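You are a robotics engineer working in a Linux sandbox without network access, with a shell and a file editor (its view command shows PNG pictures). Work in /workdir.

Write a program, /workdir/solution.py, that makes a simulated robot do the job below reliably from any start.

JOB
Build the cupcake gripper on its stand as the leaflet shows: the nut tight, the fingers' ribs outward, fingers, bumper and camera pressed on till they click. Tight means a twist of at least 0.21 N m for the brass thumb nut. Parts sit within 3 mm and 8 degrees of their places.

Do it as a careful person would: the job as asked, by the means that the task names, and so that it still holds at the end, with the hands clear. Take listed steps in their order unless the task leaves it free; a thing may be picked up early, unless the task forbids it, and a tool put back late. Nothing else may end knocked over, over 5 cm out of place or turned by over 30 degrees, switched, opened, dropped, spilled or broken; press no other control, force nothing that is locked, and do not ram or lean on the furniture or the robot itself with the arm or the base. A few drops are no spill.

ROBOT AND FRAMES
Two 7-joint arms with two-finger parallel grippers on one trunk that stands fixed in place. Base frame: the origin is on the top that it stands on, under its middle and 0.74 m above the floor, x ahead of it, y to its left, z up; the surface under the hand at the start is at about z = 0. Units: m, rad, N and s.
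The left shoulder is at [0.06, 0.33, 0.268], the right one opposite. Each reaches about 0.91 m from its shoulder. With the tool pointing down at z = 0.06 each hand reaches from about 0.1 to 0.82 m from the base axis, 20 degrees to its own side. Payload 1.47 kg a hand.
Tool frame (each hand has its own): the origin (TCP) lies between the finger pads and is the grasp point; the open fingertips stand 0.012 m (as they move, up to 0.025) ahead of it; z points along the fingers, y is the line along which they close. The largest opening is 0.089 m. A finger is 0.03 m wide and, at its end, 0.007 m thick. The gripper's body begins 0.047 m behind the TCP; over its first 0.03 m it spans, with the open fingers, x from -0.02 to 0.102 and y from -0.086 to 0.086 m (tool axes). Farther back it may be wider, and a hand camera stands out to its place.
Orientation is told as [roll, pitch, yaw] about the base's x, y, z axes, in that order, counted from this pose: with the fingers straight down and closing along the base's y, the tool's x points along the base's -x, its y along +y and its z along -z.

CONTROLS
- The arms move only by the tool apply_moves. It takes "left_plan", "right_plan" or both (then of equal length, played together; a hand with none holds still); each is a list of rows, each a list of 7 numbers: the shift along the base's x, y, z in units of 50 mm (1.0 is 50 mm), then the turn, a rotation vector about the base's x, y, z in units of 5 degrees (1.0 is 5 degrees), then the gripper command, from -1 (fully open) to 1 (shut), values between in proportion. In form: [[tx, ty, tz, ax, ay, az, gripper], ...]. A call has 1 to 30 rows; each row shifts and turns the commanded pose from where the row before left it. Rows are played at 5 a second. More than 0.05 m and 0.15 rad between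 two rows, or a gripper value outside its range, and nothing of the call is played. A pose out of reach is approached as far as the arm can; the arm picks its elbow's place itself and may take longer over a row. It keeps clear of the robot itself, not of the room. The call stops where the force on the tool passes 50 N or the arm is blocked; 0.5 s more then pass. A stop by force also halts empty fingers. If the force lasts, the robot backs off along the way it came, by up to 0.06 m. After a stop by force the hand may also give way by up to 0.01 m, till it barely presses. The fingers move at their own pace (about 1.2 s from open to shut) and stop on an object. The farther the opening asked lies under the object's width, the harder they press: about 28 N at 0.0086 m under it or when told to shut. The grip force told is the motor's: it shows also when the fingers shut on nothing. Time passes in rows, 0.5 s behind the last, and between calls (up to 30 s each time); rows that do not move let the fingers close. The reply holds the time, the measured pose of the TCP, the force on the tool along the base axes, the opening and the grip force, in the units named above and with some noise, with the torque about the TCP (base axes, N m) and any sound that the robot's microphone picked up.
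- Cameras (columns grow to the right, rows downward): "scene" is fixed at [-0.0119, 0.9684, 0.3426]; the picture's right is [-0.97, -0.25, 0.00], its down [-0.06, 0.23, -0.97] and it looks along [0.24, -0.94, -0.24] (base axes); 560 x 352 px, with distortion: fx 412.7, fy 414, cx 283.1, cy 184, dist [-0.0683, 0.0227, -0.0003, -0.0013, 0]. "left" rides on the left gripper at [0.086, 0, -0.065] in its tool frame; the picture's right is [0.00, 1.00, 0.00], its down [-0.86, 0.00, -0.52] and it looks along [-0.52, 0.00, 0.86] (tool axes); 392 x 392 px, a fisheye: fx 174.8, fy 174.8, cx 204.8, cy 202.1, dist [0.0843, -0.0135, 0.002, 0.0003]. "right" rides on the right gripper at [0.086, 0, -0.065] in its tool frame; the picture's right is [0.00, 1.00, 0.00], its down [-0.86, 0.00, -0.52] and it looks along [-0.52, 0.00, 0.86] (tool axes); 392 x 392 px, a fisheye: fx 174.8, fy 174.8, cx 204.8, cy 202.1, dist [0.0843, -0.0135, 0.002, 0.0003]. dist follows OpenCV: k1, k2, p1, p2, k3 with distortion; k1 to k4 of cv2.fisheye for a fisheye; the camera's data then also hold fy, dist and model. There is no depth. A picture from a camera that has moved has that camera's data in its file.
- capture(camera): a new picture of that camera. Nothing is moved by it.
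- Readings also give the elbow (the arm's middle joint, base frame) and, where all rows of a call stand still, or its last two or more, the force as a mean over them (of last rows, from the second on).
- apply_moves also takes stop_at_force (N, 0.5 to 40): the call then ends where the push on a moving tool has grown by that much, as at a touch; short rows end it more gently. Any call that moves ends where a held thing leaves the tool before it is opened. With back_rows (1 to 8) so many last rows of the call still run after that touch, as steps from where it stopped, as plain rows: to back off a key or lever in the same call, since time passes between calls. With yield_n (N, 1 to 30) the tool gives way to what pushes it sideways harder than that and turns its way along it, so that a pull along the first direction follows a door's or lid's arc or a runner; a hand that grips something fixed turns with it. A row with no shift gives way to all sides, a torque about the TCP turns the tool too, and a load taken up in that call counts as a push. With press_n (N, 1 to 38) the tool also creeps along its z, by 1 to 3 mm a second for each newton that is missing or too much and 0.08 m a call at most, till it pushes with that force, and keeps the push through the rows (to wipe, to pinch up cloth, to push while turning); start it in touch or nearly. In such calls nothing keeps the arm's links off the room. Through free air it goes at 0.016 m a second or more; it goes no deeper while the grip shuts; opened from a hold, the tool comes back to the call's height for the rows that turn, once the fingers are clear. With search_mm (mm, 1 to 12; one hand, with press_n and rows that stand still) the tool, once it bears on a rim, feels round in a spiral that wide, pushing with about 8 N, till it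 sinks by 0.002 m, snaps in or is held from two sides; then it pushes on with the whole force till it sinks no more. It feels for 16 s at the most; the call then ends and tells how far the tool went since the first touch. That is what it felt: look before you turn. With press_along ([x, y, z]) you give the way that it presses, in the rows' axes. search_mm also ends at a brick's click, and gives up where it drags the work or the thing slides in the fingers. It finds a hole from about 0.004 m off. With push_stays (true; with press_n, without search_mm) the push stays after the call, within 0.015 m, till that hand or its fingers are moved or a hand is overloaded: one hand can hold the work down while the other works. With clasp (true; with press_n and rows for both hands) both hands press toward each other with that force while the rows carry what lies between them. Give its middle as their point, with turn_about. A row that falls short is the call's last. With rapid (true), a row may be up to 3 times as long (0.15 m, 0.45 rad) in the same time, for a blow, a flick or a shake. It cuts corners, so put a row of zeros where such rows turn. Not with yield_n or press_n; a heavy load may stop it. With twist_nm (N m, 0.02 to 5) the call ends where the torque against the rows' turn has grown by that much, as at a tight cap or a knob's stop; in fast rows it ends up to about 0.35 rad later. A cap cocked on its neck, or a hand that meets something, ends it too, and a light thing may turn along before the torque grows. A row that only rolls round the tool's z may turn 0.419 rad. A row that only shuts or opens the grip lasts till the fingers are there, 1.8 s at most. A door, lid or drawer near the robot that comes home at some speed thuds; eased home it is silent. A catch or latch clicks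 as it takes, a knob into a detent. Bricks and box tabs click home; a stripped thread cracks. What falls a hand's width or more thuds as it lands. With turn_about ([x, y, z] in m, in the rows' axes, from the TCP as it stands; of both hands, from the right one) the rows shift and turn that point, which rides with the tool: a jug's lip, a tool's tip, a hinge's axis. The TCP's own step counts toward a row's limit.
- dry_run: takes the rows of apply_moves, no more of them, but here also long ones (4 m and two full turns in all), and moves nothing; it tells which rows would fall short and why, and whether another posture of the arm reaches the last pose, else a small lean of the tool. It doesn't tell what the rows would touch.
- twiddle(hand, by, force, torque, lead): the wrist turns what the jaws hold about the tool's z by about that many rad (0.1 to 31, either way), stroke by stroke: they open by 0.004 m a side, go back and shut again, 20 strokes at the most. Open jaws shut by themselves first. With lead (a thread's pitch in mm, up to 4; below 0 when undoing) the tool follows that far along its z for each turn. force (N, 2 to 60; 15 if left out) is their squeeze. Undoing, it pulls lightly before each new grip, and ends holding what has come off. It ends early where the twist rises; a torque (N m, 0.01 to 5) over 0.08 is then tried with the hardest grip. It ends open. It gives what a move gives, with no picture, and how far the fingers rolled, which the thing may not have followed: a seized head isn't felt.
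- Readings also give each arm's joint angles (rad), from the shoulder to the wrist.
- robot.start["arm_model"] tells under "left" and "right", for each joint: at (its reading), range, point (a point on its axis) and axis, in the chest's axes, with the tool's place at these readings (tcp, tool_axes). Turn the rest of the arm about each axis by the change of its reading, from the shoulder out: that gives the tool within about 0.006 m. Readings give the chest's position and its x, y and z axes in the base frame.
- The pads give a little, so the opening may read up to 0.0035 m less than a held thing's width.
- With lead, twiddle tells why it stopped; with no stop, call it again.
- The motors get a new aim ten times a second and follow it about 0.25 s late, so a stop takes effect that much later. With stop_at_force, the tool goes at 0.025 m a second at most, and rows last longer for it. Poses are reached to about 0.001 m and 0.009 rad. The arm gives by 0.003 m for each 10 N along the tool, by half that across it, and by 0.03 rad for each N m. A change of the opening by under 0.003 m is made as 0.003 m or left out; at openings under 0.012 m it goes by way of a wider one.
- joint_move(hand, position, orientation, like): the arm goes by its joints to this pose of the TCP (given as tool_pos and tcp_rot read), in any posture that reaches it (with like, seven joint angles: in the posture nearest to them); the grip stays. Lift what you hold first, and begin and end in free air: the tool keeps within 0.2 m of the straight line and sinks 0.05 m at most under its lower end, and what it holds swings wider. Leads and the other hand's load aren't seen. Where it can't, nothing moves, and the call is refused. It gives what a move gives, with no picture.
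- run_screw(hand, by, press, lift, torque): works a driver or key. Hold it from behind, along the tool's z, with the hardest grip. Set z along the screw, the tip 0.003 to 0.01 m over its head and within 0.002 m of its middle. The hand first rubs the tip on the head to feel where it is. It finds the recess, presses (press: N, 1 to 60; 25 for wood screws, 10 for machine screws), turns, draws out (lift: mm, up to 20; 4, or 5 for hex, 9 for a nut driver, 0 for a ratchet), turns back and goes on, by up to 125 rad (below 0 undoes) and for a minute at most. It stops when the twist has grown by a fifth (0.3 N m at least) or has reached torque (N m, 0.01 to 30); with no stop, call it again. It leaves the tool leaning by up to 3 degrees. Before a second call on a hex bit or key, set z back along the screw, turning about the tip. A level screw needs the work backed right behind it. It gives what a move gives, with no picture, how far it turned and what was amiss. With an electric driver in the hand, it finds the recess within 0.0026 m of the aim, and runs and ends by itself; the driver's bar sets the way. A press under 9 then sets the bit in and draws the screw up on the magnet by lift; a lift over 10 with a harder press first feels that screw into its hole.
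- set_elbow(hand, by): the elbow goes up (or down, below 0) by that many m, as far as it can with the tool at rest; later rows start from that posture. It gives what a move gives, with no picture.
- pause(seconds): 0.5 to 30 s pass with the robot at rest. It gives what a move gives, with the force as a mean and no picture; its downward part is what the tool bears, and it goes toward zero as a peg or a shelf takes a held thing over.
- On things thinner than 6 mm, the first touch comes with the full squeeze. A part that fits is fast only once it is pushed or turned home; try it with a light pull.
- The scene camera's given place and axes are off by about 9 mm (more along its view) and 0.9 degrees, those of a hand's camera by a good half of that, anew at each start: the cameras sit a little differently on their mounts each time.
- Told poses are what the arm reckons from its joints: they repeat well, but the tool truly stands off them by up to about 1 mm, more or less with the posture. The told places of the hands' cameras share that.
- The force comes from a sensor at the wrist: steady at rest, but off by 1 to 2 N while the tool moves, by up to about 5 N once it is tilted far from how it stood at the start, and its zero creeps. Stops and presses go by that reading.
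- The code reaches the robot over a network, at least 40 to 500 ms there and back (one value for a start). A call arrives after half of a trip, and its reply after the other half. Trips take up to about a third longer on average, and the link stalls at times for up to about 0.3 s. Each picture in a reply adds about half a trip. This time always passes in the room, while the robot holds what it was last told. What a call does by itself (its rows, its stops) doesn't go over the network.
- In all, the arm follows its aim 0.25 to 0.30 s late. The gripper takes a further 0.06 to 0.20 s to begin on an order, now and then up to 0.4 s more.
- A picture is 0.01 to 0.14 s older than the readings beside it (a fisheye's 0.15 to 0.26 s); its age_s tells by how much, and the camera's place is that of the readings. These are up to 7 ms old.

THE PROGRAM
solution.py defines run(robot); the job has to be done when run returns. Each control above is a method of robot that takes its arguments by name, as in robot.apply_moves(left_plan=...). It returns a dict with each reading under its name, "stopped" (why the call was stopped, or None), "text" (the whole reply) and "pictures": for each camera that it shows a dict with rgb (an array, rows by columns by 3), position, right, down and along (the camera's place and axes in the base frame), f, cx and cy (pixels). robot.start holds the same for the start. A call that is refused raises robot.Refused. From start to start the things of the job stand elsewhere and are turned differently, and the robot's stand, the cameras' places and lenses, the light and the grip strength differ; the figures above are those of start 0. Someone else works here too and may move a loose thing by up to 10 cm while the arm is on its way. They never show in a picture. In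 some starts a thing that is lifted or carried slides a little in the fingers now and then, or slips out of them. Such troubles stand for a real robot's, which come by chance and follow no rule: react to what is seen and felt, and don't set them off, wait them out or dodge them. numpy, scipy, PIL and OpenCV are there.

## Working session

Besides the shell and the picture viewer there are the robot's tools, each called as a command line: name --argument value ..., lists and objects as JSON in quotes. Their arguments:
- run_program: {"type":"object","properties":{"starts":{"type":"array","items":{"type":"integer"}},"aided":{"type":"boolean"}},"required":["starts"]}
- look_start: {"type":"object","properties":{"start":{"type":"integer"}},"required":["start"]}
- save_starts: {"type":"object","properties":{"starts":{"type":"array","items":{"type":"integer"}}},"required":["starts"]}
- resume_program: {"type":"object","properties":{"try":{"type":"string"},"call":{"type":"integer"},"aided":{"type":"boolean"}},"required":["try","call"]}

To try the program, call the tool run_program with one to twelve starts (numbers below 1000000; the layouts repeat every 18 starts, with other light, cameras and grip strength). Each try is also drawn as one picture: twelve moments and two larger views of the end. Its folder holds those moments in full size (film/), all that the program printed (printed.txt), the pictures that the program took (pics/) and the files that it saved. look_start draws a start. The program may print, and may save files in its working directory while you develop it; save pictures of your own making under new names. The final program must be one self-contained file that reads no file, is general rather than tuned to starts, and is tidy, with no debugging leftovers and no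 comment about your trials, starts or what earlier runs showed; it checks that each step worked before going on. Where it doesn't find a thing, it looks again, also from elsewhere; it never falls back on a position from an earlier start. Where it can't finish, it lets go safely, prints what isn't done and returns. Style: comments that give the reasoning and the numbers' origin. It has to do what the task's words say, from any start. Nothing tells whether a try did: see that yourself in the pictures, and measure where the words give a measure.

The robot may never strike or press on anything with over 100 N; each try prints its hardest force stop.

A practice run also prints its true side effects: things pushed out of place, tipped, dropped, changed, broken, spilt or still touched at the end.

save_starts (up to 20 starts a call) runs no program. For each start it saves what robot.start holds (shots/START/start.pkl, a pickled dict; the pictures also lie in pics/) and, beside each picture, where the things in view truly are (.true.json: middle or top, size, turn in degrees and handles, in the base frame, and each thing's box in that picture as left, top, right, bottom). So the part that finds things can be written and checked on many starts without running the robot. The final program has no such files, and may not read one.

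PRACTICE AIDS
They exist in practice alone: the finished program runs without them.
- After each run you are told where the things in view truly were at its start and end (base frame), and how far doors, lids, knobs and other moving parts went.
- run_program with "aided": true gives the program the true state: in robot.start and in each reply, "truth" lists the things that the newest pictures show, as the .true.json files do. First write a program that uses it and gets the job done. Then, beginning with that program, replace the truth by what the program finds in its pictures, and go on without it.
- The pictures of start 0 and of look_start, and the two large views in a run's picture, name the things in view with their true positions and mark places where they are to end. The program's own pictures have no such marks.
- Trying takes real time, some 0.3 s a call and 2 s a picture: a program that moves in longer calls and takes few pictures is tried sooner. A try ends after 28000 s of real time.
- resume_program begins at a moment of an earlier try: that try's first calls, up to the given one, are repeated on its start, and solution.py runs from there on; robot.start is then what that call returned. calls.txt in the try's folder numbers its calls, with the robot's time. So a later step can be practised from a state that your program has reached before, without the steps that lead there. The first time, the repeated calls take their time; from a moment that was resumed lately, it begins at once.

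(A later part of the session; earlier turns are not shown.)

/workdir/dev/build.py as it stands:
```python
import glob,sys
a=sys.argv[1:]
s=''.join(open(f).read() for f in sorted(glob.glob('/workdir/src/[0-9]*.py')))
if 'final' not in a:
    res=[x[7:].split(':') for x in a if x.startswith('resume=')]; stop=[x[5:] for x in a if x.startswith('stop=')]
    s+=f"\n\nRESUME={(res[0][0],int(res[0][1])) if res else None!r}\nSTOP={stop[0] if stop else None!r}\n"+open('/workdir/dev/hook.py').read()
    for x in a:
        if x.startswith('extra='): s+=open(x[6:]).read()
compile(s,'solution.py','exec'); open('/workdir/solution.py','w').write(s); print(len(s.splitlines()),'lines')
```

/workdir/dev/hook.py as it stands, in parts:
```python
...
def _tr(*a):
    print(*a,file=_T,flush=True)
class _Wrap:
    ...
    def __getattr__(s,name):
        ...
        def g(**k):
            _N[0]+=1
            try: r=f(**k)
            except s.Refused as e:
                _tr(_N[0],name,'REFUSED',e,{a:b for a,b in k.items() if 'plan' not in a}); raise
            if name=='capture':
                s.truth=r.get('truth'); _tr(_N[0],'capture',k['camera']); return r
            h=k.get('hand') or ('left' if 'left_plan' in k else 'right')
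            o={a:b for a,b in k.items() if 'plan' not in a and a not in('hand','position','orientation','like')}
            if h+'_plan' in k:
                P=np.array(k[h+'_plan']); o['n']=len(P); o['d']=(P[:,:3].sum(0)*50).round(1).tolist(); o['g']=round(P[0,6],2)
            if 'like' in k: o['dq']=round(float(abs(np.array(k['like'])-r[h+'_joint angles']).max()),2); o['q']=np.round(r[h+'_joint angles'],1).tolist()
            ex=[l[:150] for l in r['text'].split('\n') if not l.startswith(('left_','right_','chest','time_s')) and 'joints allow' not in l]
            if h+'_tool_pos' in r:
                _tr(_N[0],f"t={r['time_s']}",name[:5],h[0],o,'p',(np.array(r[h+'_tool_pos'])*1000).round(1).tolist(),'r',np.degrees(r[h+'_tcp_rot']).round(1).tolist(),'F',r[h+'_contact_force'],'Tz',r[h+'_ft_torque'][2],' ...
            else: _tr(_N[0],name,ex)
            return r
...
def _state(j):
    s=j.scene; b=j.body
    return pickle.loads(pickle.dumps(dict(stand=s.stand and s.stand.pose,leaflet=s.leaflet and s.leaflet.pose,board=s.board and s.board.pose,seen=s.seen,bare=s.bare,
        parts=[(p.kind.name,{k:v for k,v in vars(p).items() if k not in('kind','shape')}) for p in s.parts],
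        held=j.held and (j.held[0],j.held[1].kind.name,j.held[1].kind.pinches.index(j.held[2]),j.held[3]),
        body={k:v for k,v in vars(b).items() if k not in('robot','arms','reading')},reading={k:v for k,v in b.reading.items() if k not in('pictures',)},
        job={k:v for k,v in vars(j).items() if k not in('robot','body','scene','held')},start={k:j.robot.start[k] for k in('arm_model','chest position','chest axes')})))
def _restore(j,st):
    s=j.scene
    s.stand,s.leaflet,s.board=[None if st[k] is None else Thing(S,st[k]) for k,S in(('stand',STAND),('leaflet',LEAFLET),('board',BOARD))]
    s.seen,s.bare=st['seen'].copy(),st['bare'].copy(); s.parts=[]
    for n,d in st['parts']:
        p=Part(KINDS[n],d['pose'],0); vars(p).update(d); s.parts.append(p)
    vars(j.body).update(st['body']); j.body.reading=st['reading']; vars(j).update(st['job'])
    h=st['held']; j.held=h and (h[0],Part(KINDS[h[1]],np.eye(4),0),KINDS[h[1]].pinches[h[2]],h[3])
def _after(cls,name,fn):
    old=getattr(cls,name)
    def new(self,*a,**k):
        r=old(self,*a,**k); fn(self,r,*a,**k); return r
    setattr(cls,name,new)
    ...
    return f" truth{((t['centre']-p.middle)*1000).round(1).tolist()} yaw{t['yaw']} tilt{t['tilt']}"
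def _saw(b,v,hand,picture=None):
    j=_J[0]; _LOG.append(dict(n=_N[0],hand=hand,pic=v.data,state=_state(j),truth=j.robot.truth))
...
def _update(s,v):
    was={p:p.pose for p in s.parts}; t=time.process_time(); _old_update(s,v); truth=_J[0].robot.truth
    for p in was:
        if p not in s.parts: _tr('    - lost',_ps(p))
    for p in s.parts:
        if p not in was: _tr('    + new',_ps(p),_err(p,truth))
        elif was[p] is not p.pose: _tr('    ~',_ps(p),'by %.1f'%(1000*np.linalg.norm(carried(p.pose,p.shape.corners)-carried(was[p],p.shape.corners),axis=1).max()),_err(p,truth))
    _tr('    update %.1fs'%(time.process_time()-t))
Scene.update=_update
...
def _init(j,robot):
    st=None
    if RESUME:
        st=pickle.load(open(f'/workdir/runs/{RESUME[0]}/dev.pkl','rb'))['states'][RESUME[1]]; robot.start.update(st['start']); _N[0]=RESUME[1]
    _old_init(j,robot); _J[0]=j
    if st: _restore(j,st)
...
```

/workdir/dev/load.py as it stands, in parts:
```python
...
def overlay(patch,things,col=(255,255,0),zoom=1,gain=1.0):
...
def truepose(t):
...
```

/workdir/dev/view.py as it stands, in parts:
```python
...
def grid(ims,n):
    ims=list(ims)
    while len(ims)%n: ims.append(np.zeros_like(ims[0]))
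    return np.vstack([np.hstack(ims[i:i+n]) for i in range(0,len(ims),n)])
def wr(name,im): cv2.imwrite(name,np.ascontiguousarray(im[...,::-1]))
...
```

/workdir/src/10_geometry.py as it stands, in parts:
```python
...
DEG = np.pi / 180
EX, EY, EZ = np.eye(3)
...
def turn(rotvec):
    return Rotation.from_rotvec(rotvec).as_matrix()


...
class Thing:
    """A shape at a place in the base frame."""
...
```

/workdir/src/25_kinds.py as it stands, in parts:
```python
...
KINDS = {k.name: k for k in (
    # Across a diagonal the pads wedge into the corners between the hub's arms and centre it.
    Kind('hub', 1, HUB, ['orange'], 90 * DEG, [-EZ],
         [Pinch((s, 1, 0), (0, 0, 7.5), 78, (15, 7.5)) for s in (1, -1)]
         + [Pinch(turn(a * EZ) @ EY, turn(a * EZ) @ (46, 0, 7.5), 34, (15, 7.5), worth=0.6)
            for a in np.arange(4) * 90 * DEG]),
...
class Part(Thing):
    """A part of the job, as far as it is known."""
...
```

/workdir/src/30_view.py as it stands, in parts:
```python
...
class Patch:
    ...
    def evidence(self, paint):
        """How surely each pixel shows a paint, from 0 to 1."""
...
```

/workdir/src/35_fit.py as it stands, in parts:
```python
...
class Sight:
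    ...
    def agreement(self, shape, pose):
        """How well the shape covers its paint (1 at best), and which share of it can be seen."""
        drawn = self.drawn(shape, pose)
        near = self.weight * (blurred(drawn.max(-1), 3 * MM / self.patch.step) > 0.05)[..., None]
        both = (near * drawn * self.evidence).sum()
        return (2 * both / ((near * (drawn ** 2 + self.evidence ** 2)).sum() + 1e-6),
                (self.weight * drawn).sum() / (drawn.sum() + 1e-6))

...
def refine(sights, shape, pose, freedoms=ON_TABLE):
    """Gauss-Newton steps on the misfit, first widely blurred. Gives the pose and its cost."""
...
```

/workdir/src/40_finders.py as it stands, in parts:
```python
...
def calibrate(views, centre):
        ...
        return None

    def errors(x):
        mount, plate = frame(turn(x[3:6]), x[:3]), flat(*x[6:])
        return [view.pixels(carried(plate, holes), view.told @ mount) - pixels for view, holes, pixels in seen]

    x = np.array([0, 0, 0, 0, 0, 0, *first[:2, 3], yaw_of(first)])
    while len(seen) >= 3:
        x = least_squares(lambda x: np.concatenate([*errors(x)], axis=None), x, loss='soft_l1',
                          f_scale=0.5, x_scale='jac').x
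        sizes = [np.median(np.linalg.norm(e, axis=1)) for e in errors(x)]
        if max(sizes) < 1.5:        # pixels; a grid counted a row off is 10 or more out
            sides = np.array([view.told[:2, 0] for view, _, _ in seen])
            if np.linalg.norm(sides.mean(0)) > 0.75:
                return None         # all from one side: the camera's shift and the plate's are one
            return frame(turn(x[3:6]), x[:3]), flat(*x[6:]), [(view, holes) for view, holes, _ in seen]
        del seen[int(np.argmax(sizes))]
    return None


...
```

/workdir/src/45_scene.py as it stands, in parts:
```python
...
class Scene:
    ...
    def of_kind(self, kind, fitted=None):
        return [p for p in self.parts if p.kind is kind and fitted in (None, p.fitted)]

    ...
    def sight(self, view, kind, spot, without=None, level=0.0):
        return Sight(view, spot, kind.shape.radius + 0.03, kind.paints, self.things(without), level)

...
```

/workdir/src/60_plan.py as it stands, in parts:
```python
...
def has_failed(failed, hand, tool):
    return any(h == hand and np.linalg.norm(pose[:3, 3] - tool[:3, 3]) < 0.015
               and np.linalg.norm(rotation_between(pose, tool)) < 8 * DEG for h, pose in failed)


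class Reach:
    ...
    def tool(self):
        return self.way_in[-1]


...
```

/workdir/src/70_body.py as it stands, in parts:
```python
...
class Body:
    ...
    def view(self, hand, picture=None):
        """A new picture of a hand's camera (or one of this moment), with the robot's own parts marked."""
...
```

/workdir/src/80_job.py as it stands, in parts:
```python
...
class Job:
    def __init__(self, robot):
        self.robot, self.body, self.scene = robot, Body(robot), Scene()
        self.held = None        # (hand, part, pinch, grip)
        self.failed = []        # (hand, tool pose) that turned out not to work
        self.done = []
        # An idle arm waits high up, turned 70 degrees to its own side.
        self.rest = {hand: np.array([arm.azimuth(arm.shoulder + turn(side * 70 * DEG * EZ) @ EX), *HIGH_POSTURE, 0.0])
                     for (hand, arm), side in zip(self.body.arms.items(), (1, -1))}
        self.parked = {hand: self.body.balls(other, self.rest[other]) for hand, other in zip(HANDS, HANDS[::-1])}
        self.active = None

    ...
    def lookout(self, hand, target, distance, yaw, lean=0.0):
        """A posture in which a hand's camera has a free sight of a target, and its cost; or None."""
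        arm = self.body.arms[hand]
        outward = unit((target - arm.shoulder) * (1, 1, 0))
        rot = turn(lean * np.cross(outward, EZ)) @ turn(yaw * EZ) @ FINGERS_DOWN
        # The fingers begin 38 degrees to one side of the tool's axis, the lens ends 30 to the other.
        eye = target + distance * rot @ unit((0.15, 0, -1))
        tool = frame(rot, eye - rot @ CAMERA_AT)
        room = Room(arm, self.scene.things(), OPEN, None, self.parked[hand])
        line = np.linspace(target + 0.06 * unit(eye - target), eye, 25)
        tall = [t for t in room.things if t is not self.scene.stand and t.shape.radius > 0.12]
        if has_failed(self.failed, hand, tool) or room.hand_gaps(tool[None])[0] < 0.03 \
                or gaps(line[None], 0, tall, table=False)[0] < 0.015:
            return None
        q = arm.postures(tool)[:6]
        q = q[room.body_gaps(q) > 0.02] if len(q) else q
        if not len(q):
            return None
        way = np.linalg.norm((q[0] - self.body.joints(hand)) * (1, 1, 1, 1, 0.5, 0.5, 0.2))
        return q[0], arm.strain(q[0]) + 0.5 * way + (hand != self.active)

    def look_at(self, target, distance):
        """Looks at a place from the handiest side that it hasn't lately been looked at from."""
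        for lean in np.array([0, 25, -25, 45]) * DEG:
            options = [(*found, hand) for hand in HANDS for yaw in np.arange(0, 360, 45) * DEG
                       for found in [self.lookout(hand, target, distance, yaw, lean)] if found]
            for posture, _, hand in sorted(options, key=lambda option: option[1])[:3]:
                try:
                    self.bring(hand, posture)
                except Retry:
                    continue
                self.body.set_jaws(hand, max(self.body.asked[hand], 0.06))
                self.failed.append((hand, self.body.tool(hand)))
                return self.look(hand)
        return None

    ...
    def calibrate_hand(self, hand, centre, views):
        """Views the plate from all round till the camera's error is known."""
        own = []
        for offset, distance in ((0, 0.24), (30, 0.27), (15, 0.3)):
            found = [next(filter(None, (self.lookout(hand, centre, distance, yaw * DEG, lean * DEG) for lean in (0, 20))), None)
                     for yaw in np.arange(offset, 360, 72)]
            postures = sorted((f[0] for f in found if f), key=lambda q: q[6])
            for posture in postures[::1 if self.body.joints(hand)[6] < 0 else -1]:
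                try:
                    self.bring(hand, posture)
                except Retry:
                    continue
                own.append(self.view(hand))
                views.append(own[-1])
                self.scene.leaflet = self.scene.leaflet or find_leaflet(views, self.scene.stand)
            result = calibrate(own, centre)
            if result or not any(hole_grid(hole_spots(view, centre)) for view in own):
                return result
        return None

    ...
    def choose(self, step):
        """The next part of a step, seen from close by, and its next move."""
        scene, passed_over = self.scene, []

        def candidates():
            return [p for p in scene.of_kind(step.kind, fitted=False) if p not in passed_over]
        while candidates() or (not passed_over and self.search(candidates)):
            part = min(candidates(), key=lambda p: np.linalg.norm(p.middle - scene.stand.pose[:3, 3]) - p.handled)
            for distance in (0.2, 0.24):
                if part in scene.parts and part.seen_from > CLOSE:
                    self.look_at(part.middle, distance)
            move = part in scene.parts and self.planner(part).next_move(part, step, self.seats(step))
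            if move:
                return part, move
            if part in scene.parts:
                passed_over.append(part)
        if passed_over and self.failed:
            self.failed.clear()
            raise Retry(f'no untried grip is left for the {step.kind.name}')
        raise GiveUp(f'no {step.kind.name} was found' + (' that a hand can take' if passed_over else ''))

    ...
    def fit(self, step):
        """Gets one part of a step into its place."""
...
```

```bash
cd /workdir && cat > dev/sub.py <<'E'
def sub(f,a,b):
    import glob
    f=f if '/' in f else glob.glob(f'/workdir/src/{f}*.py')[0]
    s=open(f).read(); assert s.count(a)==1,(f,s.count(a),a); open(f,'w').write(s.replace(a,b))
def between(f,a,b,new):
    import glob
    f=f if '/' in f else glob.glob(f'/workdir/src/{f}*.py')[0]
    s=open(f).read(); i=s.index(a); j=s.index(b,i) if b else len(s); open(f,'w').write(s[:i]+new+s[j:])
E
python3 - <<'E'
exec(open('dev/sub.py').read())
sub('80','''            found = [next(filter(None, (self.lookout(hand, centre, distance, yaw * DEG, lean * DEG) for lean in (0, 20))), None)
                     for yaw in np.arange(offset, 360, 72)]
''','''            # The plate lies to the picture's left and right in turn: in views that only
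            # circle it, a roll of the camera looks just like a turn of the plate.
            aims = [(centre + (-1) ** n * 0.055 * turn(yaw * EZ) @ EY, yaw)
                    for n, yaw in enumerate(np.arange(offset, 360, 60) * DEG)]
            found = [self.lookout(hand, aim, distance, yaw) or self.lookout(hand, aim, distance, yaw, 20 * DEG)
                     for aim, yaw in aims]
''')
sub('80','((0, 0.24), (30, 0.27), (15, 0.3))','((0, 0.24), (30, 0.27), (15, 0.31))')
sub('40','''        x = least_squares(lambda x: np.concatenate([*errors(x)], axis=None), x, loss='soft_l1',
                          f_scale=0.5, x_scale='jac').x
''','''        fit = least_squares(lambda x: np.concatenate(errors(x), axis=None), x, loss='soft_l1', f_scale=0.5, x_scale='jac')
        x = fit.x
''')
sub('40','''            sides = np.array([view.told[:2, 0] for view, _, _ in seen])
            if np.linalg.norm(sides.mean(0)) > 0.75:
                return None         # all from one side: the camera's shift and the plate's are one
''','''            sides = np.array([view.told[:2, 0] for view, _, _ in seen])
            aside = np.array([(x[6:8] - view.told[:2, 3]) @ view.told[:2, 0] for view, _, _ in seen])
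            if np.linalg.norm(sides.mean(0)) > 0.6 or np.ptp(aside) < 0.07:
                return None         # too much alike to tell the camera's error from the plate's place
''')
sub('40','''        fit = least_squares(lambda x: np.concatenate(errors(x), axis=None), x, loss='soft_l1', f_scale=0.5, x_scale='jac')
        x = fit.x
''','''        x = least_squares(lambda x: np.concatenate(errors(x), axis=None), x, loss='soft_l1', f_scale=0.5, x_scale='jac').x
''')
sub('80',"        self.done = []\n","        self.viewed = []        # (hand, tool pose) of the looks of one search\n")
sub('80',"if has_failed(self.failed, hand, tool) or room","if has_failed(self.failed + self.viewed, hand, tool) or room")
sub('80',"self.failed.append((hand, self.body.tool(hand)))","self.viewed.append((hand, self.body.tool(hand)))")
sub('80',"        scene, passed_over = self.scene, []\n","        scene, passed_over = self.scene, []\n        self.viewed.clear()\n")
sub('dev/hook.py',"        elif was[p] is not p.pose: _tr(","        elif was[p] is not p.pose and (p.seen_from<0.2 or np.linalg.norm(p.pose-was[p])>0.3): _tr(")
sub('dev/hook.py',"    _tr('    update %.1fs'%(time.process_time()-t))","    if time.process_time()-t>4: _tr('    update %.1fs'%(time.process_time()-t))")
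sub('dev/hook.py',"o['g']=round(P[0,6],2)","o['g']=round(float(P[0,6]),2)")
sub('dev/hook.py',"_tr(_N[0],f\"t={r['time_s']}\",name[:5],h[0],o,","_tr(_N[0],name[:5],h[0],' '.join(f'{a[:6]}={b}' for a,b in o.items()),")
sub('dev/hook.py',"ex=[l[:150] for l","ex=[l.replace('the force on the tool changed by as much as was asked','FORCE').split('; the commanded')[0][:150] for l")
E
cat > dev/tr.sh <<'E'
#!/bin/bash
# tr.sh run [from] [to] : trace without joint moves and captures
f=$(ls -d /workdir/runs/$1* | head -1)/trace.txt
awk -v a=${2:-0} -v b=${3:-99999} '/^[0-9]+ /{n=$1} n>=a && n<=b' $f | grep -v "^[0-9]* capture" | grep -v "^[0-9]* joint . dq=0\.[0-2].*w [0-9.]* [0-9.]*$" | sed 's/, /,/g' | cut -c1-${W:-230}
E
chmod +x dev/tr.sh; python3 dev/build.py
```

```text
1982 lines
```

run_program --starts '[0]' --aided true

```text
start 0: the program ran to its end; ended at 1011 s after 490 calls; force stops 0; side effects: none; picture: runs/014_start0/film.png
truly, at the start (base frame, m): orange cross hub middle [0.393, 0.222, 0.008], turned 82.0 degrees; white finger mount middle [0.118, 0.465, 0.019], turned -123.0 degrees; white finger mount middle [0.351, 0.345, 0.019], turned 111.0 degrees; white finger mount middle [0.454, 0.088, 0.019], turned 90.0 degrees; white finger mount middle [0.196, 0.14, 0.019], turned 57.0 degrees; red clamp disc middle [0.116, -0.035, 0.005], turned -21.0 degrees; brass thumb nut middle [0.506, -0.17, 0.008], turned 98.0 degrees; green palm bumper middle [0.423, -0.167, 0.009], turned 175.0 degrees; black camera middle [0.429, -0.019, 0.012], turned -115.0 degrees; blue finger middle [0.129, 0.041, 0.011], turned -88.0 degrees; blue finger middle [0.351, -0.359, 0.011], turned 60.0 degrees; blue finger middle [0.33, -0.051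, 0.011], turned -160.0 degrees; blue finger middle [0.216, -0.102, 0.011], turned 107.0 degrees; cupcake gripper leaflet middle [0.608, 0.083, 0.133], turned -90.0 degrees; parts board middle [0.25, 0.305, 0.008], turned -90.0 degrees
truly, at the end (base frame, m): orange cross hub middle [0.34, 0.071, 0.074], turned 90.0 degrees; white finger mount middle [0.34, 0.029, 0.087], turned -89.0 degrees; white finger mount middle [0.298, 0.071, 0.087], turned 179.0 degrees; white finger mount middle [0.341, 0.112, 0.087], turned 90.0 degrees; white finger mount middle [0.382, 0.07, 0.087], turned -1.0 degrees; red clamp disc middle [0.34, 0.07, 0.091], turned -35.0 degrees; brass thumb nut middle [0.34, 0.07, 0.104], turned 105.0 degrees; green palm bumper middle [0.34, 0.07, 0.123], turned -140.0 degrees; black camera middle [0.429, -0.019, 0.012], turned -115.0 degrees; blue finger middle [0.351, -0.359, 0.011], turned 60.0 degrees; blue finger middle [0.33, -0.051, 0.011], turned -160.0 degrees; blue finger middle [0.216, -0.102, 0.011], turned 107.0 degrees
[49] Trying again: the hub is no longer held as it was.
[253] Trying again: the jaws shut to 52.0 mm on the disc.
[272] Trying again: the jaws shut to 51.5 mm on the disc.
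[312] Trying again: the jaws shut to 51.5 mm on the disc.
[409] Trying again: the finger is not where it was.
[411] Trying again: the finger is not where it was.
[419] Trying again: the finger is not where it was.
[428] Trying again: the finger is not where it was.
[430] Trying again: the finger is not where it was.
[438] Trying again: the finger is not where it was.
[440] Trying again: the finger is not where it was.
[448] Trying again: the finger is not where it was.
[450] Trying again: the finger is not where it was.
[459] Trying again: the finger is not where it was.
[467] Trying again: the finger is not where it was.
[469] Trying again: the finger is not where it was.
[477] Trying again: the finger is not where it was.
[487] Trying again: the finger is not where it was.
[487] Not finished: the finger would not go into its place.
[490] calls 490 pics 105 cpu 69
```

```bash
cd /workdir; W=200 dev/tr.sh 014 0 125
```

```text
31 joint r dq=0.41 q=[0.6,0.0,-0.2,1.9,0.3,1.4,2.5] p [435.5,-129.6,257.1] r [23.1,2.3,49.8] F [0.0,0.7,0.0] Tz 0.04 w 88.7 0.1
    + new hub@[393.0,221.8,7.5] y-8 r0 d0.29  truth[-0.0,0.2,0.5] yaw82.0 tilt0
    + new mount@[196.9,140.3,19.0] y57 r0 d0.26  truth[-0.9,-0.3,0.0] yaw57.0 tilt0
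    + new mount@[455.0,88.0,19.0] y86 r0 d0.30  truth[-1.0,0.0,0.0] yaw90.0 tilt0
    + new disc@[116.4,-33.8,4.5] y0 r0 d0.29  truth[-0.4,-1.2,0.5] yaw-21.0 tilt0
    + new nut@[508.9,-174.0,8.0] y0 r0 d0.39  truth[-2.9,4.0,-0.0] yaw98.0 tilt0
    + new bumper@[421.6,-165.8,8.5] y0 r0 d0.35  truth[1.4,-1.2,0.5] yaw175.0 tilt0
    + new finger@[132.1,42.8,11.2] y-89 r2 d0.28  truth[-3.1,-1.8,-0.2] yaw-88.0 tilt92
    + new finger@[331.1,-50.7,11.2] y-162 r2 d0.26  truth[-1.1,-0.3,-0.2] yaw-160.0 tilt92
    + new finger@[215.5,-102.6,11.2] y106 r2 d0.28  truth[0.5,0.6,-0.2] yaw107.0 tilt92
    + new camera@[428.5,-18.6,12.0] y-112 r1 d0.29  truth[0.5,-0.4,-0.0] yaw-115.0 tilt90
    + new mount@[351.3,346.1,19.0] y110 r0 d0.33  truth[-0.3,-1.1,0.0] yaw111.0 tilt0
    + new mount@[118.7,466.3,19.0] y-36 r0 d0.47  truth[-0.7,-1.3,0.0] yaw-123.0 tilt0
    ~ mount@[117.7,470.1,19.0] y-56 r0 d0.54 by 11.8  truth[0.3,-5.1,0.0] yaw-123.0 tilt0
    ~ mount@[116.3,467.5,19.0] y-108 r0 d0.50 by 24.6  truth[1.7,-2.5,-0.0] yaw-123.0 tilt0
    ~ mount@[116.6,467.4,19.0] y-61 r0 d0.57 by 20.6  truth[1.4,-2.4,0.0] yaw-123.0 tilt0
    ~ mount@[116.9,465.6,19.0] y-38 r0 d0.59 by 11.6  truth[1.1,-0.6,0.0] yaw-123.0 tilt0
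    ~ hub@[392.6,221.9,7.5] y82 r0 d0.32 by 93.0  truth[0.4,0.1,0.5] yaw82.0 tilt0
    + new finger@[350.5,-361.1,11.2] y61 r2 d0.47  truth[0.5,2.1,-0.2] yaw60.0 tilt92
STAND [340.   70.1] -135.2 bias [ 0.2 -0.7  0. ] corr [[4.2,3.7,10.8],[-0.8,-3.4,-11.2]] leaflet [0.51  0.083] board [0.248 0.304]
STATE 34 hub
    ~ hub@[392.8,220.9,7.5] y-8 r0 d0.25 by 92.8  truth[0.2,1.1,0.5] yaw82.0 tilt0
    ~ mount@[115.1,466.5,19.0] y-123 r0 d0.44 by 36.0  truth[2.9,-1.5,0.0] yaw-123.0 tilt0
CHOSE hub@[392.8,220.9,7.5] y-8 r0 d0.25 right pinch1 lean0 open89 cost0.0/0.3 final=True goal[340.0,70.1,66.0] cpu11
    ~ mount@[348.9,344.3,19.0] y113 r0 d0.19 by 2.6  truth[2.1,0.7,0.0] yaw111.0 tilt0
43 apply r stop_a=5 n=5 d=[-0.4,-0.2,-48.3] g=-1.0 p [392.6,221.0,31.5] r [-0.2,0.1,-143.1] F [0.0,0.4,0.0] Tz 0.01 w 88.7 0.1
44 apply r stop_a=5 n=2 d=[0.1,0.7,0.5] g=-1.0 p [392.2,222.3,31.9] r [-0.2,0.2,-143.1] F [0.0,0.2,0.1] Tz 0.0 w 88.7 0.0
45 apply r stop_a=5 n=2 d=[0.5,-0.6,0.1] g=-1.0 p [392.6,221.4,31.7] r [0.3,0.0,-143.1] F [-0.3,0.5,0.1] Tz 0.0 w 88.7 0.0
46 apply r stop_a=5 n=5 d=[0.1,0.3,-11.7] g=-1.0 p [392.7,221.8,20.2] r [0.3,0.0,-143.1] F [0.0,0.4,0.0] Tz 0.01 w 88.7 0.1
48 apply r n=3 d=[0.0,0.0,0.0] g=1.0 p [392.3,221.7,20.3] r [0.1,-0.3,-143.1] F [0.1,0.4,-0.1] Tz -0.01 w 77.5 27.0
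49 apply r n=5 d=[0.4,-0.0,59.7] g=1.0 p [393.8,222.1,80.0] r [-0.2,0.1,-143.1] F [0.6,0.4,-0.2] Tz 0.01 w 65.5 0.8 stopped in row 5 (right hand): the held thing left the tool
PRINT Trying again: the hub is no longer held as it was.
51 apply r n=3 d=[0.0,0.0,0.0] g=-0.35 p [400.3,240.9,70.6] r [0.0,0.1,-135.0] F [0.0,0.3,-0.1] Tz 0.0 w 59.5 0.1
    ~ mount@[349.5,344.3,19.0] y113 r0 d0.17 by 0.9  truth[1.5,0.7,0.0] yaw111.0 tilt0
STATE 52 hub
    + new hub@[395.7,221.5,7.5] y-9 r0 d0.41  truth[-1.7,-0.5,0.5] yaw82.0 tilt0
    ~ hub@[394.9,220.5,7.5] y-8 r0 d0.19 by 1.5  truth[-0.9,0.5,0.5] yaw82.0 tilt0
CHOSE hub@[394.9,220.5,7.5] y-8 r0 d0.19 right pinch1 lean0 open89 cost0.0/0.3 final=True goal[340.0,70.1,66.0] cpu16
69 apply r n=3 d=[0.0,0.0,0.0] g=-1.0 p [394.9,221.0,80.8] r [-0.1,-0.1,-143.5] F [-0.1,0.6,-0.4] Tz 0.0 w 88.7 0.2
    ~ finger@[128.3,34.3,11.2] y103 r3 d0.62 by 48.7  truth[0.7,6.7,-0.2] yaw-88.0 tilt92
    ~ mount@[349.0,344.9,19.0] y113 r0 d0.19 by 1.0  truth[2.0,0.1,0.0] yaw111.0 tilt0
71 apply r stop_a=5 n=5 d=[-0.1,0.3,-48.8] g=-1.0 p [395.0,221.0,31.6] r [0.1,0.2,-143.0] F [0.1,0.7,-0.3] Tz -0.01 w 88.7 0.0
72 apply r stop_a=5 n=5 d=[-0.2,0.3,-11.6] g=-1.0 p [394.6,221.6,19.7] r [0.2,0.1,-143.5] F [0.2,0.8,-0.3] Tz 0.0 w 88.7 0.0
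74 apply r n=3 d=[0.0,0.0,0.0] g=1.0 p [394.5,222.1,20.2] r [0.1,0.1,-143.5] F [0.0,1.1,-0.5] Tz 0.01 w 77.5 26.9
75 apply r n=5 d=[0.3,-0.8,59.8] g=1.0 p [394.6,221.6,80.5] r [-0.1,-0.1,-143.0] F [0.3,0.7,-1.3] Tz 0.0 w 77.5 27.2
79 apply r stop_a=5 n=4 d=[-0.2,-0.3,-34.8] g=1.0 p [339.7,70.3,147.6] r [-0.1,0.0,-134.9] F [-0.1,0.5,-1.7] Tz 0.01 w 77.5 26.7
80 apply r stop_a=5 n=2 d=[0.2,0.6,0.1] g=1.0 p [339.7,71.3,147.5] r [0.3,-0.2,-135.4] F [-0.2,0.5,-1.5] Tz 0.01 w 77.5 26.6
81 apply r stop_a=4 n=27 d=[0.2,-0.4,-62.8] g=1.0 p [340.4,70.2,98.5] r [-0.1,0.0,-134.9] F [0.3,-0.3,-1.5] Tz 0.0 w 77.5 26.4 stopped in row 23 (right hand): FORCE
82 apply r press_=8 search=3 press_=[0,0,-1] n=3 d=[0.0,0.0,0.0] g=1.0 p [339.8,70.4,86.4] r [0.1,0.0,-135.0] F [-4.4,-14.5,10.8] Tz 0.03 w 77.5 26.3 the right tool went since the first touch: [-0.000
83 apply r n=3 d=[0.0,0.0,0.0] g=-1.0 p [339.5,70.3,86.4] r [0.1,0.0,-135.0] F [0.3,0.5,-0.4] Tz 0.0 w 88.7 0.0
84 apply r n=8 d=[0.0,0.0,96.0] g=-1.0 p [339.9,75.0,179.5] r [0.1,0.0,-135.0] F [0.3,0.8,-0.4] Tz 0.0 w 88.7 0.0
    ~ mount@[195.2,139.9,19.0] y55 r0 d0.32 by 7.8  truth[0.8,0.1,0.0] yaw57.0 tilt0
INSPECT hub@[340.0,70.1,73.5] y-0 r0 d0.19 (np.float32(0.0),np.float32(0.0))  truth[-0.0,0.9,0.5] yaw90.0 tilt0 hub hub@[340.0,70.1,73.5] y-0 r0 d0.19  truth[-0.0,0.9,0.5] yaw90.0 tilt0
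STATE 85 mount
CHOSE mount@[453.7,87.8,19.0] y90 r0 d0.24 left pinch0 lean10 open44 cost0.7/0.4 final=False goal[401.4,242.4,0.0] cpu18
91 apply l n=3 d=[0.0,0.0,0.0] g=0.02 p [454.6,107.1,94.9] r [0.1,10.1,89.9] F [0.1,-0.5,0.1] Tz -0.01 w 43.5 0.0
    ~ mount@[453.4,87.2,19.0] y90 r0 d0.15 by 0.6  truth[0.6,0.8,0.0] yaw90.0 tilt0
    ~ camera@[428.3,-18.2,12.0] y-112 r1 d0.17 by 0.8  truth[0.7,-0.8,-0.0] yaw-115.0 tilt90
93 apply l stop_a=5 n=5 d=[-1.0,-9.3,-48.1] g=0.02 p [453.4,98.1,46.1] r [-0.3,9.9,89.3] F [0.3,-0.5,0.2] Tz -0.02 w 43.5 0.1
94 apply l stop_a=5 n=2 d=[0.2,-0.3,0.7] g=0.02 p [453.5,97.6,47.0] r [0.2,10.0,90.0] F [0.2,-0.3,0.1] Tz -0.03 w 43.5 0.0
95 apply l stop_a=5 n=6 d=[0.1,-1.9,-12.0] g=0.02 p [453.8,96.0,34.6] r [0.2,10.0,89.9] F [0.3,-0.5,0.3] Tz -0.01 w 43.5 0.0
    ~ mount@[453.2,87.1,19.0] y90 r0 d0.10 by 0.3  truth[0.8,0.9,0.0] yaw90.0 tilt0
    ~ camera@[428.2,-18.7,12.0] y-112 r1 d0.11 by 0.6  truth[0.8,-0.3,-0.0] yaw-115.0 tilt90
97 apply l n=3 d=[0.0,0.0,0.0] g=1.0 p [453.9,95.4,34.8] r [0.2,10.0,89.9] F [0.4,-0.3,0.7] Tz 0.0 w 24.0 28.2
98 apply l n=6 d=[-0.5,0.3,60.2] g=1.0 p [453.0,96.0,95.0] r [0.0,10.1,89.9] F [0.3,-0.5,0.1] Tz -0.01 w 24.0 27.3
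101 apply l stop_a=5 n=4 d=[0.4,-0.0,-42.3] g=1.0 p [405.3,247.2,42.3] r [-0.1,9.8,59.7] F [0.4,-0.5,0.1] Tz -0.02 w 24.0 28.2
102 apply l stop_a=3 n=9 d=[-0.3,0.4,-10.7] g=1.0 p [405.4,247.0,34.8] r [-0.1,9.9,59.7] F [0.3,-0.5,0.9] Tz -0.02 w 24.0 28.1 stopped in row 8 (left hand): FORCE
103 apply l n=3 d=[0.0,0.0,0.0] g=0.11 p [405.4,247.0,34.8] r [-0.1,9.9,60.2] F [0.4,-0.6,0.4] Tz -0.02 w 40.0 0.1
104 apply l n=5 d=[5.2,9.0,59.1] g=0.11 p [410.5,256.6,93.6] r [-0.1,9.9,60.2] F [0.5,-0.6,0.3] Tz -0.02 w 40.0 0.0
    ~ mount@[400.6,239.2,19.0] y60 r0 d0.15 by 0.5  truth[0.4,0.8,0.0] yaw60.0 tilt0
STATE 105 mount
CHOSE mount@[400.6,239.2,19.0] y60 r0 d0.15 right pinch0 lean0 open44 cost0.0/0.5 final=True goal[340.2,114.1,68.0] cpu21
112 apply r n=3 d=[0.0,0.0,0.0] g=0.02 p [402.0,242.9,101.8] r [-0.2,0.0,-120.3] F [0.1,0.9,-0.1] Tz 0.01 w 43.5 0.1
114 apply r stop_a=5 n=5 d=[-0.1,-0.6,-48.9] g=0.02 p [402.1,241.6,52.9] r [-0.2,0.0,-120.3] F [0.1,0.6,0.0] Tz 0.0 w 43.5 0.1
115 apply r stop_a=5 n=2 d=[-0.2,0.7,0.0] g=0.02 p [401.7,242.4,52.6] r [0.6,0.0,-120.3] F [0.2,0.7,0.1] Tz 0.0 w 43.5 0.1
116 apply r stop_a=5 n=2 d=[0.2,-0.1,0.3] g=0.02 p [401.7,242.4,52.6] r [-0.2,0.0,-120.3] F [0.1,0.7,-0.2] Tz -0.01 w 43.5 0.1
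117 apply r stop_a=5 n=5 d=[0.2,-0.1,-11.7] g=0.02 p [401.9,242.5,41.2] r [-0.2,0.0,-120.3] F [0.3,0.7,-0.3] Tz 0.0 w 43.5 0.0
    ~ mount@[349.9,344.0,19.0] y113 r0 d0.14 by 2.1  truth[1.1,1.0,-0.0] yaw111.0 tilt0
119 apply r n=3 d=[0.0,0.0,0.0] g=1.0 p [401.9,242.6,41.4] r [-0.2,0.1,-120.3] F [0.1,0.7,-0.3] Tz 0.01 w 24.0 28.0
120 apply r n=5 d=[-0.0,-0.3,59.5] g=1.0 p [402.2,241.6,100.6] r [0.2,-0.2,-120.3] F [0.0,0.8,-0.6] Tz -0.01 w 24.0 28.3
123 apply r stop_a=5 n=4 d=[0.2,0.6,-33.7] g=1.0 p [340.6,115.3,128.7] r [0.2,0.1,-90.3] F [0.0,0.6,-0.3] Tz 0.02 w 24.0 28.2
124 apply r stop_a=5 n=2 d=[-0.6,-0.3,-0.5] g=1.0 p [339.7,114.9,128.8] r [0.2,0.1,-89.8] F [0.1,0.6,-0.4] Tz 0.01 w 24.0 28.3
125 apply r stop_a=5 n=2 d=[0.3,0.1,-0.6] g=1.0 p [339.9,114.9,127.8] r [-0.2,-0.1,-90.4] F [0.2,0.8,-0.4] Tz 0.01 w 24.0 27.7
```

```bash
cd /workdir && grep -n "^82 \|^83 " runs/014_start0/trace.txt | cut -c150-500; W=250 dev/tr.sh 014 126 490 | grep "INSP\|CHOSE\|search\|twid\|twist\|stop_a=4\|PRINT\|lost\|new" | head -50 | sed 's/np.float32//g; s/press_=\[0,0,-1\] n=3 d=\[0.0,0.0,0.0\]//'
```

```text
03 w 77.5 26.3 the right tool went since the first touch: [-0.0003, 0.0001, 0.0]

126 apply r stop_a=4 n=9 d=[0.1,0.1,-19.6] g=1.0 p [340.4,115.2,109.6] r [-0.3,-0.1,-90.3] F [0.1,0.4,2.5] Tz 0.01 w 24.0 28.2
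INSPECT mount@[340.2,111.3,87.0] y90 r0 d0.15 ((0.0),(0.0))  truth[-0.2,1.7,-0.0] yaw90.0 tilt0 hub hub@[340.0,70.1,73.5] y-0 r0 d0.19  truth[-0.0,0.9,0.5] yaw90.0 tilt0
CHOSE mount@[195.8,139.5,19.0] y55 r0 d0.27 right pinch0 lean0 open44 cost0.0/0.5 final=True goal[384.0,69.9,68.0] cpu23
151 apply r stop_a=4 n=9 d=[-0.2,-0.0,-19.9] g=1.0 p [384.1,71.0,109.5] r [0.1,0.0,179.6] F [0.4,0.9,1.1] Tz -0.01 w 24.0 28.0
INSPECT mount@[381.3,69.9,87.0] y-0 r0 d0.27 ((0.0),(0.0))  truth[0.7,1.1,0.0] yaw0.0 tilt0 hub hub@[340.0,70.1,73.5] y-0 r0 d0.19  truth[-0.0,0.9,0.5] yaw90.0 tilt0
CHOSE mount@[349.9,344.0,19.0] y113 r0 d0.14 left pinch0 lean0 open44 cost1.0/0.6 final=True goal[296.0,70.2,68.0] cpu25
175 apply l stop_a=4 n=9 d=[-0.2,-0.1,-19.9] g=1.0 p [296.9,69.4,109.7] r [0.1,-0.3,179.8] F [0.5,-0.7,1.6] Tz -0.02 w 24.0 27.7 stopped in row 9 (left hand): FORCE
INSPECT mount@[298.5,69.7,87.0] y-179 r0 d0.11 ((0.95053244),(0.959024))  truth[-0.5,0.3,-0.0] yaw180.0 tilt0 hub hub@[339.7,70.1,73.5] y1 r0 d0.19  truth[0.3,-0.1,0.5] yaw91.0 tilt0
    + new mount@[153.7,759.0,19.0] y145 r0 d0.35  truth[-35.7,-294.0,0.0] yaw-123.0 tilt0
    + new mount@[417.2,759.5,19.0] y105 r0 d0.43  truth[-299.2,-294.5,0.0] yaw-123.0 tilt0
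    + new camera@[385.1,743.1,12.0] y180 r1 d0.42  truth[43.9,-762.1,-0.0] yaw-115.0 tilt90
CHOSE mount@[117.9,466.2,19.0] y-123 r0 d0.19 left pinch0 lean20 open44 cost2.9/0.1 final=False goal[377.2,260.0,0.0] cpu27
CHOSE mount@[380.6,259.9,19.0] y179 r0 d0.15 right pinch0 lean0 open44 cost0.1/0.5 final=True goal[340.1,26.1,68.0] cpu29
224 apply r stop_a=4 n=10 d=[-0.4,0.0,-20.4] g=1.0 p [340.2,27.6,121.7] r [0.0,0.0,-89.5] F [0.4,0.6,0.6] Tz -0.01 w 24.0 28.0 stopped in row 5 (right hand): FORCE
225 apply r press_=10 search=3  g=1.0 p [339.7,25.8,108.9] r [-0.5,0.6,-89.4] F [0.4,0.7,0.1] Tz 0.01 w 24.0 28.2 the right tool went since the first touch: [-0.0011,-0.0027,-0.0128] stopped in row 3 (right hand): i
INSPECT mount@[340.1,28.8,87.0] y-89 r0 d0.15 ((0.0),(0.0))  truth[-0.1,0.2,-0.0] yaw-89.0 tilt0 hub hub@[339.7,70.1,73.5] y1 r0 d0.19  truth[0.3,0.9,0.5] yaw90.0 tilt0
CHOSE disc@[115.2,-35.7,4.5] y0 r0 d0.35 left pinch0 lean10 open76 cost1.2/0.5 final=False goal[380.0,260.0,0.0] cpu32
PRINT Trying again: the jaws shut to 52.0 mm on the disc.
CHOSE disc@[114.6,-35.5,4.5] y0 r0 d0.19 right pinch0 lean10 open76 cost1.9/0.7 final=False goal[380.0,260.0,0.0] cpu36
PRINT Trying again: the jaws shut to 51.5 mm on the disc.
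CHOSE disc@[115.4,-34.9,4.5] y0 r0 d0.25 left pinch1 lean10 open76 cost1.3/0.5 final=False goal[380.0,260.0,0.0] cpu39
CHOSE disc@[380.6,259.8,4.5] y-30 r0 d0.16 right pinch6 lean0 open76 cost0.0/0.5 final=True goal[340.0,70.1,96.5] cpu42
PRINT Trying again: the jaws shut to 51.5 mm on the disc.
CHOSE disc@[380.6,259.8,4.5] y-30 r0 d1.00 right pinch4 lean0 open76 cost0.1/0.5 final=True goal[340.0,70.1,96.5] cpu45
332 apply r stop_a=4 n=14 d=[-0.1,0.6,-31.9] g=1.0 p [340.1,70.8,118.9] r [0.1,0.0,-134.9] F [0.8,0.7,-0.1] Tz 0.0 w 55.3 26.9
INSPECT disc@[340.0,70.1,91.5] y-15 r0 d1.00 ((0.0),(0.0))  truth[-0.0,-0.1,0.5] yaw-35.0 tilt0 hub hub@[339.7,70.1,73.5] y1 r0 d0.19  truth[0.3,0.9,0.5] yaw90.0 tilt0
CHOSE nut@[506.1,-170.1,8.0] y0 r0 d0.25 right pinch0 lean0 open49 cost0.0/0.0 final=True goal[340.0,70.1,103.0] cpu49
358 apply r stop_a=4 n=12 d=[-0.1,-0.3,-26.0] g=1.0 p [339.6,70.3,150.0] r [-0.3,0.1,-135.4] F [1.0,0.6,-0.5] Tz -0.01 w 29.3 27.8 stopped in row 4 (right hand): FORCE
359 apply r press_=8 search=3  g=1.0 p [340.1,70.2,129.4] r [0.3,1.6,-140.1] F [1.0,-0.3,0.3] Tz 0.01 w 28.5 27.6 the right tool went since the first touch: [-0.0001,-0.0001,-0.0019] stopped in row 3 (right hand): i
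INSPECT nut@[340.0,70.1,104.0] y45 r0 d0.25 ((0.0),(0.0))  truth[-0.0,-0.1,7.0] yaw147.0 tilt0 hub hub@[339.7,70.1,73.5] y1 r0 d0.19  truth[0.3,0.9,0.5] yaw90.0 tilt0
370 twidd r by=14 force=15 torque=0.3 lead=2 p [340.1,69.2,129.7] r [-0.5,0.2,138.0] F [1.3,0.6,-0.1] Tz -0.01 w 42.8 0.2 fingers rolled: 13.998 strokes: 6
371 twidd r by=14 force=15 torque=0.3 lead=2 p [339.6,69.7,126.7] r [0.7,1.3,-124.8] F [1.1,0.6,-0.1] Tz -0.01 w 42.8 0.0 fingers rolled: 13.998 strokes: 6
372 twidd r by=14 force=15 torque=0.3 lead=2 p [339.4,70.0,124.6] r [0.5,1.6,-148.3] F [1.1,1.0,0.1] Tz -0.01 w 42.8 0.1 fingers rolled: 10.716 strokes: 6 stopped: the twist at the wrist rose to the torque asked for
374 apply r twist_=0.26 n=10 d=[0.0,0.0,0.0] g=1.0 p [339.5,70.0,124.6] r [0.4,1.6,-148.9] F [1.5,1.0,0.3] Tz -0.06 w 28.5 27.7 stopped in row 3 (right hand): the torque grew by the amount asked
INSPECT nut@[340.0,70.1,104.0] y45 r0 d0.25 ((0.0),(0.0))  truth[-0.0,-0.1,-0.0] yaw105.0 tilt0 hub hub@[339.7,70.1,73.5] y1 r0 d0.19  truth[0.3,0.9,0.5] yaw90.0 tilt0
CHOSE bumper@[424.4,-167.1,8.5] y0 r0 d0.23 right pinch1 lean0 open52 cost0.0/0.0 final=True goal[340.0,70.1,114.0] cpu53
391 apply r stop_a=4 n=8 d=[-0.4,0.4,-15.1] g=1.0 p [340.3,71.5,143.4] r [0.0,0.0,-120.1] F [1.4,0.4,1.1] Tz 0.01 w 31.5 27.8 stopped in row 8 (right hand): FORCE
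392 apply r press_=20 search=3  g=1.0 p [340.1,70.7,142.1] r [-0.2,1.5,-120.0] F [1.0,0.6,0.9] Tz 0.01 w 31.5 28.2 the right tool went since the first touch: [-0.0002,-0.001,-0.0011] heard: snap stopped in row 3 (ri
INSPECT bumper@[340.0,70.1,122.5] y45 r0 d0.23 ((0.0),(0.0))  truth[-0.0,-0.1,0.5] yaw-140.0 tilt0 hub hub@[339.7,70.1,73.5] y1 r0 d0.19  truth[0.3,0.9,0.5] yaw90.0 tilt0
CHOSE finger@[331.2,-52.2,11.2] y-161 r2 d0.25 left pinch1 lean0 open44 cost0.0/0.4 final=False goal[397.5,-174.3,12.4] cpu54
PRINT Trying again: the finger is not where it was.
CHOSE finger@[332.9,-57.3,11.2] y-162 r2 d0.13 left pinch1 lean0 open44 cost0.0/0.4 final=False goal[397.5,-174.3,12.4] cpu56
PRINT Trying again: the finger is not where it was.
CHOSE finger@[331.8,-52.2,11.2] y-161 r2 d0.17 left pinch1 lean0 open44 cost0.0/0.4 final=False goal[397.5,-174.3,12.4] cpu57
PRINT Trying again: the finger is not where it was.
CHOSE finger@[332.8,-56.5,11.2] y-162 r2 d0.13 left pinch1 lean0 open44 cost0.0/0.4 final=False goal[397.5,-174.3,12.4] cpu58
PRINT Trying again: the finger is not where it was.
CHOSE finger@[332.8,-56.7,11.2] y-162 r2 d0.13 left pinch1 lean0 open44 cost0.0/0.4 final=False goal[397.5,-174.3,12.4] cpu59
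PRINT Trying again: the finger is not where it was.
CHOSE finger@[331.6,-52.4,11.2] y-162 r2 d0.17 left pinch1 lean0 open44 cost0.0/0.4 final=False goal[397.5,-174.3,12.4] cpu60
```

```bash
cd /workdir && cat > dev/rep.py <<'E'
exec(open('/workdir/dev/load.py').read())
import time
_h=open('/workdir/dev/hook.py').read(); exec(_h[_h.index('def _restore'):_h.index('def _after')]); exec(_h[_h.index('def _ps'):_h.index('def _saw')])
def loadrun(r): return pickle.load(open(glob.glob(f'/workdir/runs/{r}*')[0]+'/dev.pkl','rb'))
class Fake:
    class Refused(Exception): pass
    def __init__(s,st): s.start={**st['reading'],**st['start']}
def job_at(st):
    j=Job(Fake(st)); _restore(j,st); return j
def entry(D,n): return min(D['log'],key=lambda e:abs(e['n']-n))
def replay(e):
    j=job_at(e['state']); j.robot.capture=lambda camera:{'pictures':{camera:e['pic']}}
    return j,j.view(e['hand'])
def panel(s,things,N=300,gain=1.0):
    z=max(1,round(N/s.patch.size)); a=cv2.resize(overlay(s.patch,things,zoom=z+1,gain=gain),(N,N),interpolation=cv2.INTER_AREA)
    e=np.zeros((s.patch.size,)*2+(3,)); e[...,1]=s.evidence[...,0]; e[...,2]=s.evidence[...,-1] if len(s.paints)>1 else 0; e[...,0]=0.6*(1-s.weight[...,0])
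    return [a,cv2.resize((e*255).astype('u1'),(N,N),interpolation=cv2.INTER_NEAREST)]
def lab(im,t):
    im=np.ascontiguousarray(im); cv2.putText(im,t,(3,14),0,0.45,(255,255,255),1); return im
def truth_parts(e,name=None):
    return [Part(*truepose(t),0) for t in e['truth'] or [] if 'leaf' not in t['name'] and 'board' not in t['name'] and (name is None or truepose(t)[0].name==name)]
E
export OMP_NUM_THREADS=1; cat > tmp/t.py <<'E'
exec(open('dev/rep.py').read())
D=loadrun('014'); ims=[]
for e in [e for e in D['log'] if 400<e['n']<432][:6]:
    j,v=replay(e); p=min(j.scene.of_kind(KINDS['finger']),key=lambda p:np.linalg.norm(p.middle-[.33,-.05,0])); T=min(truth_parts(e,'finger'),key=lambda t:np.linalg.norm(t.middle-p.middle))
    s=j.scene.sight(v,p.kind,p.middle,p); pose=refine([s],p.shape,p.pose)[0]
    a,b=panel(s,[Thing(p.shape,pose)],400); ims+=[lab(a,f"{e['n']} {e['hand']}"),lab(b,str(np.round(s.agreement(p.shape,pose),2))+str(((Thing(p.shape,pose).middle-T.middle)*1000).round(1)))]
wr('tmp/a.png',grid(ims,4))
E
python3 tmp/t.py
```

```text
(no output)
```

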